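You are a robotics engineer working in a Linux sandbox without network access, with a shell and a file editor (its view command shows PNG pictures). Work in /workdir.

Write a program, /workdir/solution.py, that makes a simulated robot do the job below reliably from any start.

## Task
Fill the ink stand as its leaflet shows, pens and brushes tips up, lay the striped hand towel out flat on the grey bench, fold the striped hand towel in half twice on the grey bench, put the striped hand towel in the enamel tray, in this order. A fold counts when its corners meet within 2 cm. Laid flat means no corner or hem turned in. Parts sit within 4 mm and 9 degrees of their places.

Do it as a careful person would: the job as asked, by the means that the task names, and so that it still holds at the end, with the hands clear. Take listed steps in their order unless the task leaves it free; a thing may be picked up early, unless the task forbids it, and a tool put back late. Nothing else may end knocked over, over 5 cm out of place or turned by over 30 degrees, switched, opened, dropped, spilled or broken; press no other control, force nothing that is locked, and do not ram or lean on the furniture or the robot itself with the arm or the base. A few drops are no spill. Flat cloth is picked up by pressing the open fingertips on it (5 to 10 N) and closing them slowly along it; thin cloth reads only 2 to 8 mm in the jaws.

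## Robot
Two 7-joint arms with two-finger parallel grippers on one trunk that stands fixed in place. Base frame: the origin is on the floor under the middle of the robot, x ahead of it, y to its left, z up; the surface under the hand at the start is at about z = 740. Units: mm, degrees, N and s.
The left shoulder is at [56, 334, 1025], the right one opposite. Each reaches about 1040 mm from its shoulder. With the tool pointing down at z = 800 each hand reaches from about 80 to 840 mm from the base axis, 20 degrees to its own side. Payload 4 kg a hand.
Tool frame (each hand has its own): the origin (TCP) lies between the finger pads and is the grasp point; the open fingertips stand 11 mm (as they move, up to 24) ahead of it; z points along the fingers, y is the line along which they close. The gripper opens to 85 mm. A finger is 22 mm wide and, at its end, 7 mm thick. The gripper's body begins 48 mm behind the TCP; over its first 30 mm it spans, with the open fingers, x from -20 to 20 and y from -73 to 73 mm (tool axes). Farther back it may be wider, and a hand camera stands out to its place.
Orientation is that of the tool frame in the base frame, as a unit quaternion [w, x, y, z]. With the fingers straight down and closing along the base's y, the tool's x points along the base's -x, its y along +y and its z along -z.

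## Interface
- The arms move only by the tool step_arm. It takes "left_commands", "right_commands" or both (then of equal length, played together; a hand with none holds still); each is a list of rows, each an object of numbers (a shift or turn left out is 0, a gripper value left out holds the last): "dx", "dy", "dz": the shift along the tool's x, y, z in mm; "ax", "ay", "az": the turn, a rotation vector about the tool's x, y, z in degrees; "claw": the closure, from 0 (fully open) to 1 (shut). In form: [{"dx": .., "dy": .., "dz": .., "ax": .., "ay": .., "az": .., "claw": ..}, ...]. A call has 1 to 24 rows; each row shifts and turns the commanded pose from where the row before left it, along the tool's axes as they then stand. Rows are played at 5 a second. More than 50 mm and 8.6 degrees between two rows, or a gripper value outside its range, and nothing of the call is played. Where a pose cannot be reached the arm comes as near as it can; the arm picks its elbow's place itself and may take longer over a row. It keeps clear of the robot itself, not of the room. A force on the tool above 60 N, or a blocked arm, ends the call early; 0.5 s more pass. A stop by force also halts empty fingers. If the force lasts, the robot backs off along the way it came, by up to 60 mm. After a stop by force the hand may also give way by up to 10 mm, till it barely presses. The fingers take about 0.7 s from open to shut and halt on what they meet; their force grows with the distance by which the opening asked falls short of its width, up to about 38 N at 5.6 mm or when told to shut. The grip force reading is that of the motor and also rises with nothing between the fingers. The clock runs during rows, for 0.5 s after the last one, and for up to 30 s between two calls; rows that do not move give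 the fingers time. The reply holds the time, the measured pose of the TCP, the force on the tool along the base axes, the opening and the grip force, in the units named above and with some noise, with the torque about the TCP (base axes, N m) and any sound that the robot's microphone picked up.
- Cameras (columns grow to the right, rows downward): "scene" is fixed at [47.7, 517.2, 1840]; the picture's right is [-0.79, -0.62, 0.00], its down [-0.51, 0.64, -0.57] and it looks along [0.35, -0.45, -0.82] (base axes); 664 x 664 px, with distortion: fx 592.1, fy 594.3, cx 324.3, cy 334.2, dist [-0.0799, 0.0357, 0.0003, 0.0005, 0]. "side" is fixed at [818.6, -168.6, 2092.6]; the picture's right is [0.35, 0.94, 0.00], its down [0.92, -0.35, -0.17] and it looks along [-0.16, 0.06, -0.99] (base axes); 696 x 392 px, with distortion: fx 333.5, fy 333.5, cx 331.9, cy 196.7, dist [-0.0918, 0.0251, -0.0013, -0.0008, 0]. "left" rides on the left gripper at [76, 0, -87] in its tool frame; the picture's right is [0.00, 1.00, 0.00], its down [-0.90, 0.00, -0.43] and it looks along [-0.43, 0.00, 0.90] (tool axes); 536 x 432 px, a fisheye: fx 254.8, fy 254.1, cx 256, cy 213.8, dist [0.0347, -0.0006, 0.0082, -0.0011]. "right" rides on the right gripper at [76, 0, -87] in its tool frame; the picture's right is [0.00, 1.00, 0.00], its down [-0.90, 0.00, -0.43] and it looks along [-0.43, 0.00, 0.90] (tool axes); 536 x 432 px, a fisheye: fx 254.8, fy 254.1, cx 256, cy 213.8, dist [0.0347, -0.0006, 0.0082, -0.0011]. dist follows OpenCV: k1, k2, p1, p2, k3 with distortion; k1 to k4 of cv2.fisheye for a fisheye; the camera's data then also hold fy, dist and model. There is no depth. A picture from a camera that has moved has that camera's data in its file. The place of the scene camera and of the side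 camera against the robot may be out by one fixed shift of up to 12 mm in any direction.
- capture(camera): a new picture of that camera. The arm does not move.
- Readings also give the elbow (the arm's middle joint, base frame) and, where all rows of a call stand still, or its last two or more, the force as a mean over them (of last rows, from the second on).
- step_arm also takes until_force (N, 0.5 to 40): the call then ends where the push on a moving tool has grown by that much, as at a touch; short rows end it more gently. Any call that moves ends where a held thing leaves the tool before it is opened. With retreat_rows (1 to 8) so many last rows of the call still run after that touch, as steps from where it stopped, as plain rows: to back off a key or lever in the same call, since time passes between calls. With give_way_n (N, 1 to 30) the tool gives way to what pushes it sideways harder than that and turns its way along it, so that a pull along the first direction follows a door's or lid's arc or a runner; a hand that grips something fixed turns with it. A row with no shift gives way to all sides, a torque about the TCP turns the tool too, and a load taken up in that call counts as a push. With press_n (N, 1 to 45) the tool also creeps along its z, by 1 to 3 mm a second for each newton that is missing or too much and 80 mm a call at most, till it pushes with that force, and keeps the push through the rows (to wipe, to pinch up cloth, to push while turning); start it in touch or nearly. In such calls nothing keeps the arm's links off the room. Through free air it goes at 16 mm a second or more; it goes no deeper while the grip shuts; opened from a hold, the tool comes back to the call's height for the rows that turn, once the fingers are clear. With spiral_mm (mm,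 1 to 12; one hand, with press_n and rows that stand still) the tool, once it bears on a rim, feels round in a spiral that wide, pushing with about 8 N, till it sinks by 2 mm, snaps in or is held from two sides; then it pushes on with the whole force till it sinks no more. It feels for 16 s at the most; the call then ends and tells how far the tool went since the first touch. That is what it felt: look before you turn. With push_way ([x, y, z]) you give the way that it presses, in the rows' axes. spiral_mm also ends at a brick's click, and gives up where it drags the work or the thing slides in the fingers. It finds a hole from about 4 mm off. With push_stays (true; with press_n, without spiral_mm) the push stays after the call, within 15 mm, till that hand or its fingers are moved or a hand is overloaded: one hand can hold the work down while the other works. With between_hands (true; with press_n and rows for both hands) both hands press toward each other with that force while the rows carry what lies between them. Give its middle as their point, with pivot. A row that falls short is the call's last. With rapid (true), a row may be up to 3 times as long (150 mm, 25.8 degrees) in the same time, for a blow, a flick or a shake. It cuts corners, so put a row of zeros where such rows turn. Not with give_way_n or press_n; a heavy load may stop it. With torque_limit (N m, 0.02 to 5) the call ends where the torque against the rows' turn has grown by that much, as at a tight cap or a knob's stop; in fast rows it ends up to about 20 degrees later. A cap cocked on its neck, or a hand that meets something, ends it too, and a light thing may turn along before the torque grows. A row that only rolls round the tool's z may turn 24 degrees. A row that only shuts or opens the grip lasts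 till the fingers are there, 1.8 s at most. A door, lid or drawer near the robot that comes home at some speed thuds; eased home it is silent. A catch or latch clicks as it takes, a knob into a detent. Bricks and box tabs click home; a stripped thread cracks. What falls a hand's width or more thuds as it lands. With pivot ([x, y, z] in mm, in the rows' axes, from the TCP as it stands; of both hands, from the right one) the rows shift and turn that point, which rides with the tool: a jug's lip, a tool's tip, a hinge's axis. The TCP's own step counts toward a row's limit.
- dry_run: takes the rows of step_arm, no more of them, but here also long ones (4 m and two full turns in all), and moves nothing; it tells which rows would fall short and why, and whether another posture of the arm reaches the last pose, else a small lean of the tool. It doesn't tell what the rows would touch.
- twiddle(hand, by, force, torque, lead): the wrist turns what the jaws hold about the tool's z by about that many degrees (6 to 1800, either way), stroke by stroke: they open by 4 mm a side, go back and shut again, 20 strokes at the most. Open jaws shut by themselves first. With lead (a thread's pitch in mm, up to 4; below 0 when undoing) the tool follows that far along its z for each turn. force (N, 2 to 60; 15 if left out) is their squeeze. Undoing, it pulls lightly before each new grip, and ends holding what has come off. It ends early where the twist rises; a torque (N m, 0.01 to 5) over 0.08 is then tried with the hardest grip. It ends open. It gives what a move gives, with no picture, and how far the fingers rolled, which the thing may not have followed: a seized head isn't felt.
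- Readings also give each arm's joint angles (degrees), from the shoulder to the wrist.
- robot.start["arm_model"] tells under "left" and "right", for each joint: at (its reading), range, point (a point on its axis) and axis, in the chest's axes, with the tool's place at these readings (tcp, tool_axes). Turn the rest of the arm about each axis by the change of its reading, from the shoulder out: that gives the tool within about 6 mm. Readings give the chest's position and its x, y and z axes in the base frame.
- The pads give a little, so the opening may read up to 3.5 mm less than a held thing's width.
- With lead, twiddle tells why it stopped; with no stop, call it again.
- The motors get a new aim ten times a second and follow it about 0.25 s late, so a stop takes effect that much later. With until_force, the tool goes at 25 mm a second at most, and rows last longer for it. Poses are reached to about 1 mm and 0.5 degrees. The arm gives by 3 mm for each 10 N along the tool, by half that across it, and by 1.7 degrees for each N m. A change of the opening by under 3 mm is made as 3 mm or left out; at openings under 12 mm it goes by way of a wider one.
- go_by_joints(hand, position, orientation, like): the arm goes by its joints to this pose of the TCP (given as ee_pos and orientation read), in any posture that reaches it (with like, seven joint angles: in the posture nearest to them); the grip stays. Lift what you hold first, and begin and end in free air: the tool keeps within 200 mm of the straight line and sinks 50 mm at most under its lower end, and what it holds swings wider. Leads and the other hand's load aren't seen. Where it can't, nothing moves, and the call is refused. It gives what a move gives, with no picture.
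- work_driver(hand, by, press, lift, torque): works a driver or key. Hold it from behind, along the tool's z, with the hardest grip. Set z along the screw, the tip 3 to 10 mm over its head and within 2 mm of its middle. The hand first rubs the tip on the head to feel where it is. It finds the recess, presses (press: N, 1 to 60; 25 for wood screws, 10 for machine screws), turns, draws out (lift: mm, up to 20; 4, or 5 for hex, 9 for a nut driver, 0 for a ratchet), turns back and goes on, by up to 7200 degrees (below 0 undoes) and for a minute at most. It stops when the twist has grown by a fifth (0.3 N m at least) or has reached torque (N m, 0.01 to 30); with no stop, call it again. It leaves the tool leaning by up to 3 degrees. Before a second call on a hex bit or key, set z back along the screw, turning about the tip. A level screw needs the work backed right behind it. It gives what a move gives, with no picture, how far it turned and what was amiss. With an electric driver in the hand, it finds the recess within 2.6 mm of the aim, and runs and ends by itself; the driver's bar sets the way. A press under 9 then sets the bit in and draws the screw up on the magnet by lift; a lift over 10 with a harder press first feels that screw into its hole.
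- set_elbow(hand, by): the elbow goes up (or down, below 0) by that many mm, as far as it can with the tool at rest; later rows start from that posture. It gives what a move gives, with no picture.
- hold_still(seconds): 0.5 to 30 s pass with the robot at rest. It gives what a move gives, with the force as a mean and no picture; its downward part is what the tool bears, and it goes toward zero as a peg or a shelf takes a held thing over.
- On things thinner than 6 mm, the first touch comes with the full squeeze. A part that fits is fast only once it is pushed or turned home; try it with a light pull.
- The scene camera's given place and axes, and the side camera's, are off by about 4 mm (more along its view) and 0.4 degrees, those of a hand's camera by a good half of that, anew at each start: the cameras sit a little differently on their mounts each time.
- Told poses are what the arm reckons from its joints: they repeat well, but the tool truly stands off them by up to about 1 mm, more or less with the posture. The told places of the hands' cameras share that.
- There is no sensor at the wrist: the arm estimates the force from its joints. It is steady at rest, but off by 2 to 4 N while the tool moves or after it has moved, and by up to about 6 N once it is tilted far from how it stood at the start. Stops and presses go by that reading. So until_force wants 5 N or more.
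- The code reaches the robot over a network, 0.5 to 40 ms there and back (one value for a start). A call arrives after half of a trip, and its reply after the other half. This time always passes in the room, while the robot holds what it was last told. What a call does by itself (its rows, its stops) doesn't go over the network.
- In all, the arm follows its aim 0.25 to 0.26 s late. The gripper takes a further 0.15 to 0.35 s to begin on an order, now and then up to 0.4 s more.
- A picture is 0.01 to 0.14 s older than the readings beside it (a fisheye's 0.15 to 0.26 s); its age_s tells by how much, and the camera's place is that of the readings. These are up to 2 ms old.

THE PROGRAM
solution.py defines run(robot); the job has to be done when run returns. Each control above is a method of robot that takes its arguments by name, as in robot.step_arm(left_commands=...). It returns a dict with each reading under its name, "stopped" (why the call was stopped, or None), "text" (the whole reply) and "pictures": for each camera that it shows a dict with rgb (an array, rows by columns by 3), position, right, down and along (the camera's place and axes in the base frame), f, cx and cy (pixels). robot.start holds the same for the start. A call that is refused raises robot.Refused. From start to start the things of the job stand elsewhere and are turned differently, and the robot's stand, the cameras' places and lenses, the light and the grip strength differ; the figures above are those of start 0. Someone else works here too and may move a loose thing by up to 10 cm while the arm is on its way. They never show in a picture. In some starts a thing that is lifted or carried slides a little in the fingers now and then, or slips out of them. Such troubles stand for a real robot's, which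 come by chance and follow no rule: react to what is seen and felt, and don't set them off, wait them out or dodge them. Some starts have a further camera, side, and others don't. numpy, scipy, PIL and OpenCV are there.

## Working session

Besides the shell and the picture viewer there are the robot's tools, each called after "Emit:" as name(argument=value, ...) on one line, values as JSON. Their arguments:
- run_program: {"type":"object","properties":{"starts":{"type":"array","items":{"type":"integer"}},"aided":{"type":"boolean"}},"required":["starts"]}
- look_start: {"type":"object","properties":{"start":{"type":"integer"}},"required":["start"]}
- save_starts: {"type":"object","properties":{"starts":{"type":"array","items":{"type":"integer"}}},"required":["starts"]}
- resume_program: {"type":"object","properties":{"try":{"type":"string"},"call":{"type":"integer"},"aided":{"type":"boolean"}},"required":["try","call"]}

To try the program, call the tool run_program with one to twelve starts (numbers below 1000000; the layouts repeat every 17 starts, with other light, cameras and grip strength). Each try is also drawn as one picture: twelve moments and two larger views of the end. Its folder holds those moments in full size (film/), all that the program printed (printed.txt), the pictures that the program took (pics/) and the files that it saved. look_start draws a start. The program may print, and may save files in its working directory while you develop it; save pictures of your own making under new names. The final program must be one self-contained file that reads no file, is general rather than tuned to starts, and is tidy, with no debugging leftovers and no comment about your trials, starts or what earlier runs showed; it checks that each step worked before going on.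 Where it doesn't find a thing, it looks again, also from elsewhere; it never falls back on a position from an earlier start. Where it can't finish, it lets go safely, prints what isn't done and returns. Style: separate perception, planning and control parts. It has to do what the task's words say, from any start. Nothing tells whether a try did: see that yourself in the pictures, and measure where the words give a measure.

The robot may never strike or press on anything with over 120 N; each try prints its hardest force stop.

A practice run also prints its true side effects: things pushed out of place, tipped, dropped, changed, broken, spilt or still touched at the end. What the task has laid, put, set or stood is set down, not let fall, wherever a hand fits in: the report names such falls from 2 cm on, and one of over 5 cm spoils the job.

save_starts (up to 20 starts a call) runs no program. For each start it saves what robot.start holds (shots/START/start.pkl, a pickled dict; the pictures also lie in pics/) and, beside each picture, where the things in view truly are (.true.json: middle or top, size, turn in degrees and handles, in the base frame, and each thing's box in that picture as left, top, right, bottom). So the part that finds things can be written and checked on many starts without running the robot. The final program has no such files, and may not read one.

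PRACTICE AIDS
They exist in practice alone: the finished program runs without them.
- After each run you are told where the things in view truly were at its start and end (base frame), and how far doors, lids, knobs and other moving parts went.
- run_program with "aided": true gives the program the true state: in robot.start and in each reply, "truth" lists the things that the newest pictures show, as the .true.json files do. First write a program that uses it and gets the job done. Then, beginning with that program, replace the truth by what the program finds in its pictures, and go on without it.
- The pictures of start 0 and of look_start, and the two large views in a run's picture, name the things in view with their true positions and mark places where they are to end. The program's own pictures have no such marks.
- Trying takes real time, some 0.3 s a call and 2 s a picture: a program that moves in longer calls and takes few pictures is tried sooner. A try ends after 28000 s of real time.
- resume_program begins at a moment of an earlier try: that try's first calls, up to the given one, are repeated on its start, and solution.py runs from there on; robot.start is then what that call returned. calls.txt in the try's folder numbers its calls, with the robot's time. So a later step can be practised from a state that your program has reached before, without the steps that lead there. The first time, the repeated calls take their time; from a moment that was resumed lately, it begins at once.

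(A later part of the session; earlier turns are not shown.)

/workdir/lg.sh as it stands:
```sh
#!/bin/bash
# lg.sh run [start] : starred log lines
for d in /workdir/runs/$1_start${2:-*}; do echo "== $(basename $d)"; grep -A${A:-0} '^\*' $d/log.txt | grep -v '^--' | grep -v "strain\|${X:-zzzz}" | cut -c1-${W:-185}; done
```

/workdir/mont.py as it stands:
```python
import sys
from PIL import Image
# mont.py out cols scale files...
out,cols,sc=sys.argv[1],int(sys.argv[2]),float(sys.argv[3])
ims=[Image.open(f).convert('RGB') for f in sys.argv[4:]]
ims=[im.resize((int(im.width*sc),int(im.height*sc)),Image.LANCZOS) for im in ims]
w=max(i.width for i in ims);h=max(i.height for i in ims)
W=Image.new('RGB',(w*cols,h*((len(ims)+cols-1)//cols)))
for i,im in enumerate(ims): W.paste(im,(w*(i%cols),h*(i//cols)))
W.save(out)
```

Emit:
resume_program(try="024_start46", call=61, aided=true)

```text
start 46: the program ran to its end; ended at 544 s after 204 calls; force stops 0; side effects: studio towel is still touched; picture: runs/034_start46/film.png
truly, at the start (base frame, mm): ink stand middle [623.0, -165.0, 753.0], turned -69.0 degrees; black ink bottle middle [591.0, 140.0, 776.0], turned 116.0 degrees; red ink bottle middle [540.0, 236.0, 776.0], turned -74.0 degrees; blue ink bottle middle [592.0, -7.0, 767.0], turned -11.0 degrees; rinsing pot middle [654.0, 29.0, 766.0], turned 82.0 degrees; green dip pen middle [400.0, 164.0, 764.0], turned 0.0 degrees; orange dip pen middle [314.0, 164.0, 764.0], turned 0.0 degrees; purple ink brush middle [443.0, 164.0, 764.0], turned 0.0 degrees; yellow ink brush middle [357.0, 164.0, 764.0], turned 0.0 degrees; striped hand towel middle [462.0, -104.0, 760.0], its own corners [[391.0, -171.0, 741.0], [400.0, -34.0, 741.0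], [478.0, -16.0, 762.0], [503.0, -235.0, 742.0]], 33% lying open; grey bench top [636.0, -166.0, 740.0], turned -90.0 degrees; towel tray top [419.0, -461.0, 744.0], turned -103.0 degrees; pen board middle [446.0, 164.0, 749.0], turned -90.0 degrees; ink stand leaflet middle [844.0, -142.0, 873.0], turned -94.0 degrees; enamel tray middle [419.0, -461.0, 752.0], turned -103.0 degrees
truly, at the end (base frame, mm): ink stand middle [623.0, -165.0, 753.0], turned -69.0 degrees; black ink bottle middle [591.0, 140.0, 776.0], turned 116.0 degrees; red ink bottle middle [540.0, 236.0, 776.0], turned -74.0 degrees; blue ink bottle middle [592.0, -7.0, 767.0], turned -11.0 degrees; rinsing pot middle [654.0, 29.0, 766.0], turned 82.0 degrees; green dip pen middle [400.0, 164.0, 764.0], turned 0.0 degrees; orange dip pen middle [314.0, 164.0, 764.0], turned 0.0 degrees; purple ink brush middle [443.0, 164.0, 764.0], turned 0.0 degrees; yellow ink brush middle [357.0, 164.0, 764.0], turned 0.0 degrees; striped hand towel middle [419.0, -276.0, 749.0], its own corners [[496.0, -218.0, 741.0], [439.0, -245.0, 741.0], [452.0, -278.0, 741.0], [505.0, -237.0, 769.0]], 23% lying open; grey bench top [636.0, -166.0, 740.0], turned -90.0 degrees; towel tray top [419.0, -461.0, 744.0], turned -103.0 degrees; enamel tray middle [419.0, -461.0, 752.0], turned -103.0 degrees; ink stand leaflet middle [844.0, -142.0, 873.0], turned -94.0 degrees
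```

```bash
cd /workdir; ./lg.sh 034; tail -12 runs/034*/log.txt | cut -c1-200
```

```text
== 034_start46
* place [ 389.  -143.1  740. ] 0.0 248.0
* #16 t135 inspect right area 1.00 S0.96 h0 f78 c0:1 C0.89 h5 f78 c2:4 S0.62 h0 f78 c3:2 | open 1.0 top 9 z [8 1 9 0]
* #16 t135 open [ 378.7 -150.1] -4.7 [(1, 1)] | open 1.0 top 9 z [8 1 9 0]
* #22 t148 slid | open 1.0 top 9 z [7 1 8 1]
* #29 t157 inspect right area 1.00 S0.96 h0 f78 c0:1 S0.91 h0 f78 c3:1 C0.89 h5 f78 c2:4 | open 1.0 top 9 z [7 1 8 1]
* #29 t157 open [ 389.7 -142.8] -0.5 [(1, 1)] | open 1.0 top 9 z [7 1 8 1]
* #35 t172 swept | open 0.99 top 9 z [8 1 9 1]
* #42 t182 inspect right area 1.00 S0.95 h0 f78 c0:2 S0.91 h0 f78 c3:1 C0.88 h5 f78 c2:5 | open 0.99 top 9 z [8 1 9 1]
* #42 t182 open [ 394.  -140.1] -1.6 [(1, 1)] | open 0.99 top 9 z [8 1 9 1]
* #49 t206 took {'left': (2.4, (78.0, -1.0)), 'right': (2.4, (78.0, -1.0))} l->c1:29 r->c0:20 | open 0.88 top 29 z [1 1 8 1]
* #52 t213 stretched 293.0 | open 0.09 top 301 z [271 269  80  78]
* #54 t217 shaken | open 0.18 top 300 z [270 268  87  84]
* #57 t223 trail left area 0.56 True [223, 199, 186] | open 0.52 top 110 z [80 77  1  1]
* #59 t224 trail right area 0.28 True [115, 117, 119] | open 0.52 top 110 z [79 77  1  1]
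* #62 t229 released | open 0.59 top 11 z [-98 -86   1   1]
* #68 t240 slid | open 0.77 top 29 z [-72  22   1   1]
* #75 t251 inspect right area 0.75 S0.99 h3 f78 FALSE C0.72 h0 f78 c2:18 S0.56 h0 f78 FALSE C0.47 h19 f78 c1:1 | open 0.77 top 29 z [-72  22   1   1]
* #75 t251 open None [] | open 0.77 top 29 z [-72  22   1   1]
* #82 t272 took {'left': (2.4, (78.0, -1.0)), 'right': (10.8, (78.0, -1.0))} l->c2:21 r->c3:13 | open 0.73 top 36 z [-57  23   1  25]
* #85 t279 stretched 335.9 | open 0.1 top 304 z [111 100 262 295]
* #87 t283 shaken | open 0.23 top 303 z [124  93 259 289]
* #90 t288 trail left area 0.47 True [216, 200, 187] | open 0.52 top 113 z [  4   1  69 101]
* #92 t290 trail right area 0.31 True [113, 117, 118] | open 0.52 top 113 z [  4   1  69 101]
* #95 t295 released | open 0.64 top 7 z [  4   1 -91 -93]
* #101 t305 slid | open 1.0 top 13 z [ 4  1  1 13]
* #108 t316 inspect right area 0.98 C0.96 h0 f78 c1:2 S0.93 h0 f78 c0:2 C0.51 h5 f78 c2:4 | open 1.0 top 12 z [ 4  1  1 12]
* #108 t316 open [ 354.9 -146.9] -3.7 [(-1, 1), (-1, -1)] | open 1.0 top 12 z [ 4  1  1 12]
* #114 t329 slid | open 1.0 top 22 z [ 3  1  1 22]
* #121 t339 inspect right area 1.00 C0.92 h0 f78 c1:3 S0.92 h0 f78 c0:1 C0.89 h0 f78 c2:3 | open 1.0 top 22 z [ 3  1  1 22]
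* #121 t339 open [ 387.6 -141.5] -0.4 [(-1, -1)] | open 1.0 top 22 z [ 3  1  1 22]
* #127 t354 swept | open 1.0 top 19 z [ 3  1  1 19]
* #135 t368 inspect right area 1.01 S0.93 h0 f78 c0:2 S0.92 h17 f78 c3:2 C0.92 h0 f78 c1:3 C0.86 h0 f78 c2:3 | open 1.0 top 19 z [ 3  1  1 19]
* #135 t368 open [ 389.1 -140.5] -0.3 [] | open 1.0 top 19 z [ 3  1  1 19]
* FLAT
* #142 t404 took {'left': (2.4, None), 'right': (2.4, None)} l->c1:109 r->c3:106 | open 0.89 top 25 z [ 4  1  1 19]
* #143 t406 fold hangs meet [ 25   5 352 351 357 346] | open 0.11 top 157 z [31 30 30 37]
* #145 t413 fold laid True 43.0 [ 403.  -143.1] 0.0 21.8 meet [ 22   5 354 350 357 347] | open 0.5 top 26 z [ 1  3  7 22]
* #151 t425 fold seen area 0.50 [ 353.  -143.1] 90.0 361.0 133.0 95.3 meet [ 22   6 354 350 357 347] | open 0.5 top 22 z [ 1  3  8 22]
* REFUSED go_by_joints it found no way there; nothing moved
* #160 t450 took {'left': (4.9, None), 'right': (10.5, None)} l->c3:142 r->c3:179 | open 0.45 top 34 z [ 1  4  7 20]
* #161 t455 fold hangs meet [41 19 26 47 21 56] | open 0.09 top 211 z [27 27 42 51]
* #163 t461 fold laid True 36.0 [426. -55.] 0.0 22.6 meet [31 23 21 27 15 45] | open 0.26 top 32 z [ 1  2  1 20]
* #169 t473 fold seen area 0.28 [355.5 -52.5] 0.0 190.0 152.0 87.3 meet [31 23 21 27 15 45] | open 0.29 top 21 z [ 1  2  1 20]
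* REDO
* #175 t477 inspect right area 0.28 C0.93 h8 f78 FALSE C0.66 h3 f32 FALSE S0.65 h16 f26 c3:3 S0.50 h3 f62 FALSE | open 0.29 top 21 z [ 1  2  1 20]
* #175 t477 open None [] | open 0.29 top 21 z [ 1  2  1 20]
* #181 t493 took {'right': (4.3, (78.0, -1.0))} r->c3:156 | open 0.25 top 35 z [ 1  2  1 19]
* #189 t511 inspect left area 0.15 S0.85 h13 f34 c3:7 C0.46 h3 f20 FALSE | open 0.2 top 95 z [ 1  1  3 19]
* #199 t527 inspect right area 0.22 S0.65 h27 f30 c3:1 C0.53 h6 f26 FALSE | open 0.23 top 41 z [ 1  1  1 30]
* #199 t527 open None [] | open 0.23 top 41 z [ 1  1  1 30]
* LIMIT
  #193 t520 R 4 [ 418.2 -293.1  872.3] w30.0 F [-0.9 -0.4 -1.3]  
  #194 t523 R 13 [ 324.8 -212.7  988.7] w85.3 F [ 0.7 -0.8 -0.1]  
  #196 cap right inspect<find wall 1435
  #197 t526 R 2 [ 326.  -122.1  989.5] w85.3 F [1.5 0.3 0. ]  
  #199 cap right inspect<find wall 1442
* #199 t527 inspect right area 0.22 S0.65 h27 f30 c3:1 C0.53 h6 f26 FALSE | open 0.23 top 41 z [ 1  1  1 30]
* #199 t527 open None [] | open 0.23 top 41 z [ 1  1  1 30]
  #200 t531 R 13 [ 449.4 -342.7  843.6] w44.0 F [ 0.  -0.2  0.3]  
  #201 t535 R 2 [ 450.1 -343.6  769.7] w43.5 F [0.4 0.2 1.4] {'until_force': 10.0} 
  #202 t536 R 5 [ 449.8 -343.3  765.2] w44.8 F [0.2 0.5 7.7] {'press_n': 9.0} 
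  #203 t544 R 8 [ 449.5 -344.1  768.3] w2.4 F [ 0.1 -0.4  8.7] {'press_n': 9.0} 
* LIMIT
```

```bash
cd /workdir; d=runs/034_start46; python3 mont.py v/a.png 4 0.8 $d/i016.jpg $d/i042.jpg $d/i075.jpg $d/i108.jpg $d/i121.jpg $d/i135.jpg $d/i151.jpg $d/i169.jpg; sed -n '/#135 t368 open/,/#160 t450 took/p' $d/log.txt | cut -c1-210
```

```text
* #135 t368 open [ 389.1 -140.5] -0.3 [] | open 1.0 top 19 z [ 3  1  1 19]
* FLAT
* strain right 3.44 -4.56 [-29.29  26.41 -44.58 122.4   28.02  41.64  55.91]
  #136 t376 go_by_joints right [-29.3  26.4 -44.6 122.4  28.   41.6  55.9] [-28.9  26.2 -43.8 122.3  27.4  41.5  56.7] None
  #137 t377 R 1 [ 388.1 -303.8  843.4] w44.3 F [ 0.7 -0.3 -0.6]  
  #138 t381 L 12 [389.5  22.5 844.5] w44.3 F [ 1.3 -0.7  0.9]  
  #139 t385 L 2 [388.8  21.7 768.7] w44.3 F [ 0.7 -1.1  1.8] {'until_force': 10.0} 
  #139 t385 R 2 [ 388.  -303.   768.6] w44.3 F [ 1.2  0.7 -0.7] {'until_force': 10.0} 
  #140 t387 L 5 [389.2  21.3 763.7] w44.8 F [-1.  -0.5  8.1] {'press_n': 9.0} 
  #140 t387 R 5 [ 389.  -303.3  763.4] w43.5 F [-1.3 -1.3  8.1] {'press_n': 9.0} 
  #141 t402 L 8 [389.8  20.  765.8] w2.4 F [ 0.9  0.1 10.1] {'press_n': 9.0} 
  #141 t402 R 8 [ 389.1 -303.   765.6] w4.1 F [ 1.3 -1.1  9.2] {'press_n': 9.0} 
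  #142 t404 L 1 [388.8  21.7 773.4] w2.4 F [-0.5 -1.2  1.8]  
  #142 t404 R 1 [ 387.5 -303.4  773.8] w2.4 F [ 0.   0.5 -0.7]  
* #142 t404 took {'left': (2.4, None), 'right': (2.4, None)} l->c1:109 r->c3:106 | open 0.89 top 25 z [ 4  1  1 19]
  #143 t406 L 7 [389.9  21.6 904.7] w2.4 F [ 2.1 -0.7  2.1]  
  #143 t406 R 7 [ 388.3 -302.8  905.3] w2.4 F [ 0.7  0.2 -1. ]  
* #143 t406 fold hangs meet [ 25   5 352 351 357 346] | open 0.11 top 157 z [31 30 30 37]
  #144 t412 L 24 [381.7  19.1 786.9] w2.4 F [ 1.3 -0.2 -1.5]  
  #144 t412 R 24 [ 382.1 -305.5  788.1] w2.4 F [-0.8  0.1 -0.3]  
  #145 t413 L 3 [419.8  18.4 772.2] w2.4 F [ 1.1 -0.3  0.9]  
  #145 t413 R 3 [ 419.3 -304.5  772.3] w2.4 F [ 0.2 -0.6  0.3]  
* #145 t413 fold laid True 43.0 [ 403.  -143.1] 0.0 21.8 meet [ 22   5 354 350 357 347] | open 0.5 top 26 z [ 1  3  7 22]
  #146 t415 L 2 [419.3  18.9 771.8] w17.6 F [ 1.8 -0.6  2.2]  
  #146 t415 R 2 [ 419.4 -304.5  772.3] w17.6 F [ 0.2 -0.5  0.4]  
  #147 t416 L 6 [440.7  19.4 850.7] w17.6 F [ 2.4 -2.8 -0.3]  
  #147 t416 R 6 [ 441.3 -305.6  852.3] w17.6 F [-0.2  0.3 -0.8]  
  #148 t420 L 12 [ 381.5  489.  1079.1] w17.6 F [ 0.8 -1.8  1.3]  
  #149 t424 R 15 [ 290.1 -142.7  988.6] w85.3 F [ 1.5 -0.3 -1.7]  
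  #151 cap right look_down<look_down wall 1009
* #151 t425 fold seen area 0.50 [ 353.  -143.1] 90.0 361.0 133.0 95.3 meet [ 22   6 354 350 357 347] | open 0.5 top 22 z [ 1  3  8 22]
  #152 t427 R 5 [ 406.6 -143.6  844.4] w50.0 F [-0.2 -0.4 -1. ]  
* strain left 7.26 -2.21 [ 70.61  38.12  -6.62  94.45  34.1   47.47 -99.03]
  #153 t432 go_by_joints left [ 12.   23.  -15.1  93.5  18.7  63.8 -28. ] [ 12.2  23.  -14.6  93.4  18.4  64.  -27.4] None
* REFUSED go_by_joints it found no way there; nothing moved
  #154 t435 L 11 [ 301.1 -144.8  854.8] w50.5 F [1.6 1.5 0.8]  
  #155 t436 L 1 [ 300.6 -145.   842.3] w50.5 F [0.2 0.4 1.6]  
  #156 t440 L 2 [ 301.2 -143.9  768.2] w50.5 F [0.5 0.6 2.3] {'until_force': 10.0} 
  #156 t440 R 2 [ 406.8 -142.8  769.7] w50.0 F [ 1.  -0.4 -0.8] {'until_force': 10.0} 
  #157 t442 L 5 [ 303.1 -145.2  766.3] w50.8 F [-1.6 -1.3 10.9] {'press_n': 9.0} 
  #157 t442 R 5 [ 405.8 -142.8  763.8] w50.5 F [3.  1.1 8.6] {'press_n': 9.0} 
  #158 t447 L 9 [ 304.1 -146.6  769.7] w7.3 F [ 0.5 -1.   9.9] {'press_n': 9.0} 
  #158 t447 R 9 [ 406.3 -141.9  767.6] w10.8 F [ 1.9 -1.3  8. ] {'press_n': 9.0} 
  #159 t449 L 4 [ 302.8 -144.7  769.5] w4.9 F [ 2.6 -2.3  5.4] {'press_n': 3.0} 
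  #159 t449 R 4 [ 406.  -142.7  767.9] w10.8 F [ 1.1 -0.1  3.1] {'press_n': 3.0} 
  #160 t450 L 1 [ 301.5 -144.   779.5] w4.9 F [0.8 1.7 0.5]  
  #160 t450 R 1 [ 405.7 -143.3  777.7] w10.5 F [-2.2 -1.3 -1.7]  
* #160 t450 took {'left': (4.9, None), 'right': (10.5, None)} l->c3:142 r->c3:179 | open 0.45 top 34 z [ 1  4  7 20]
```

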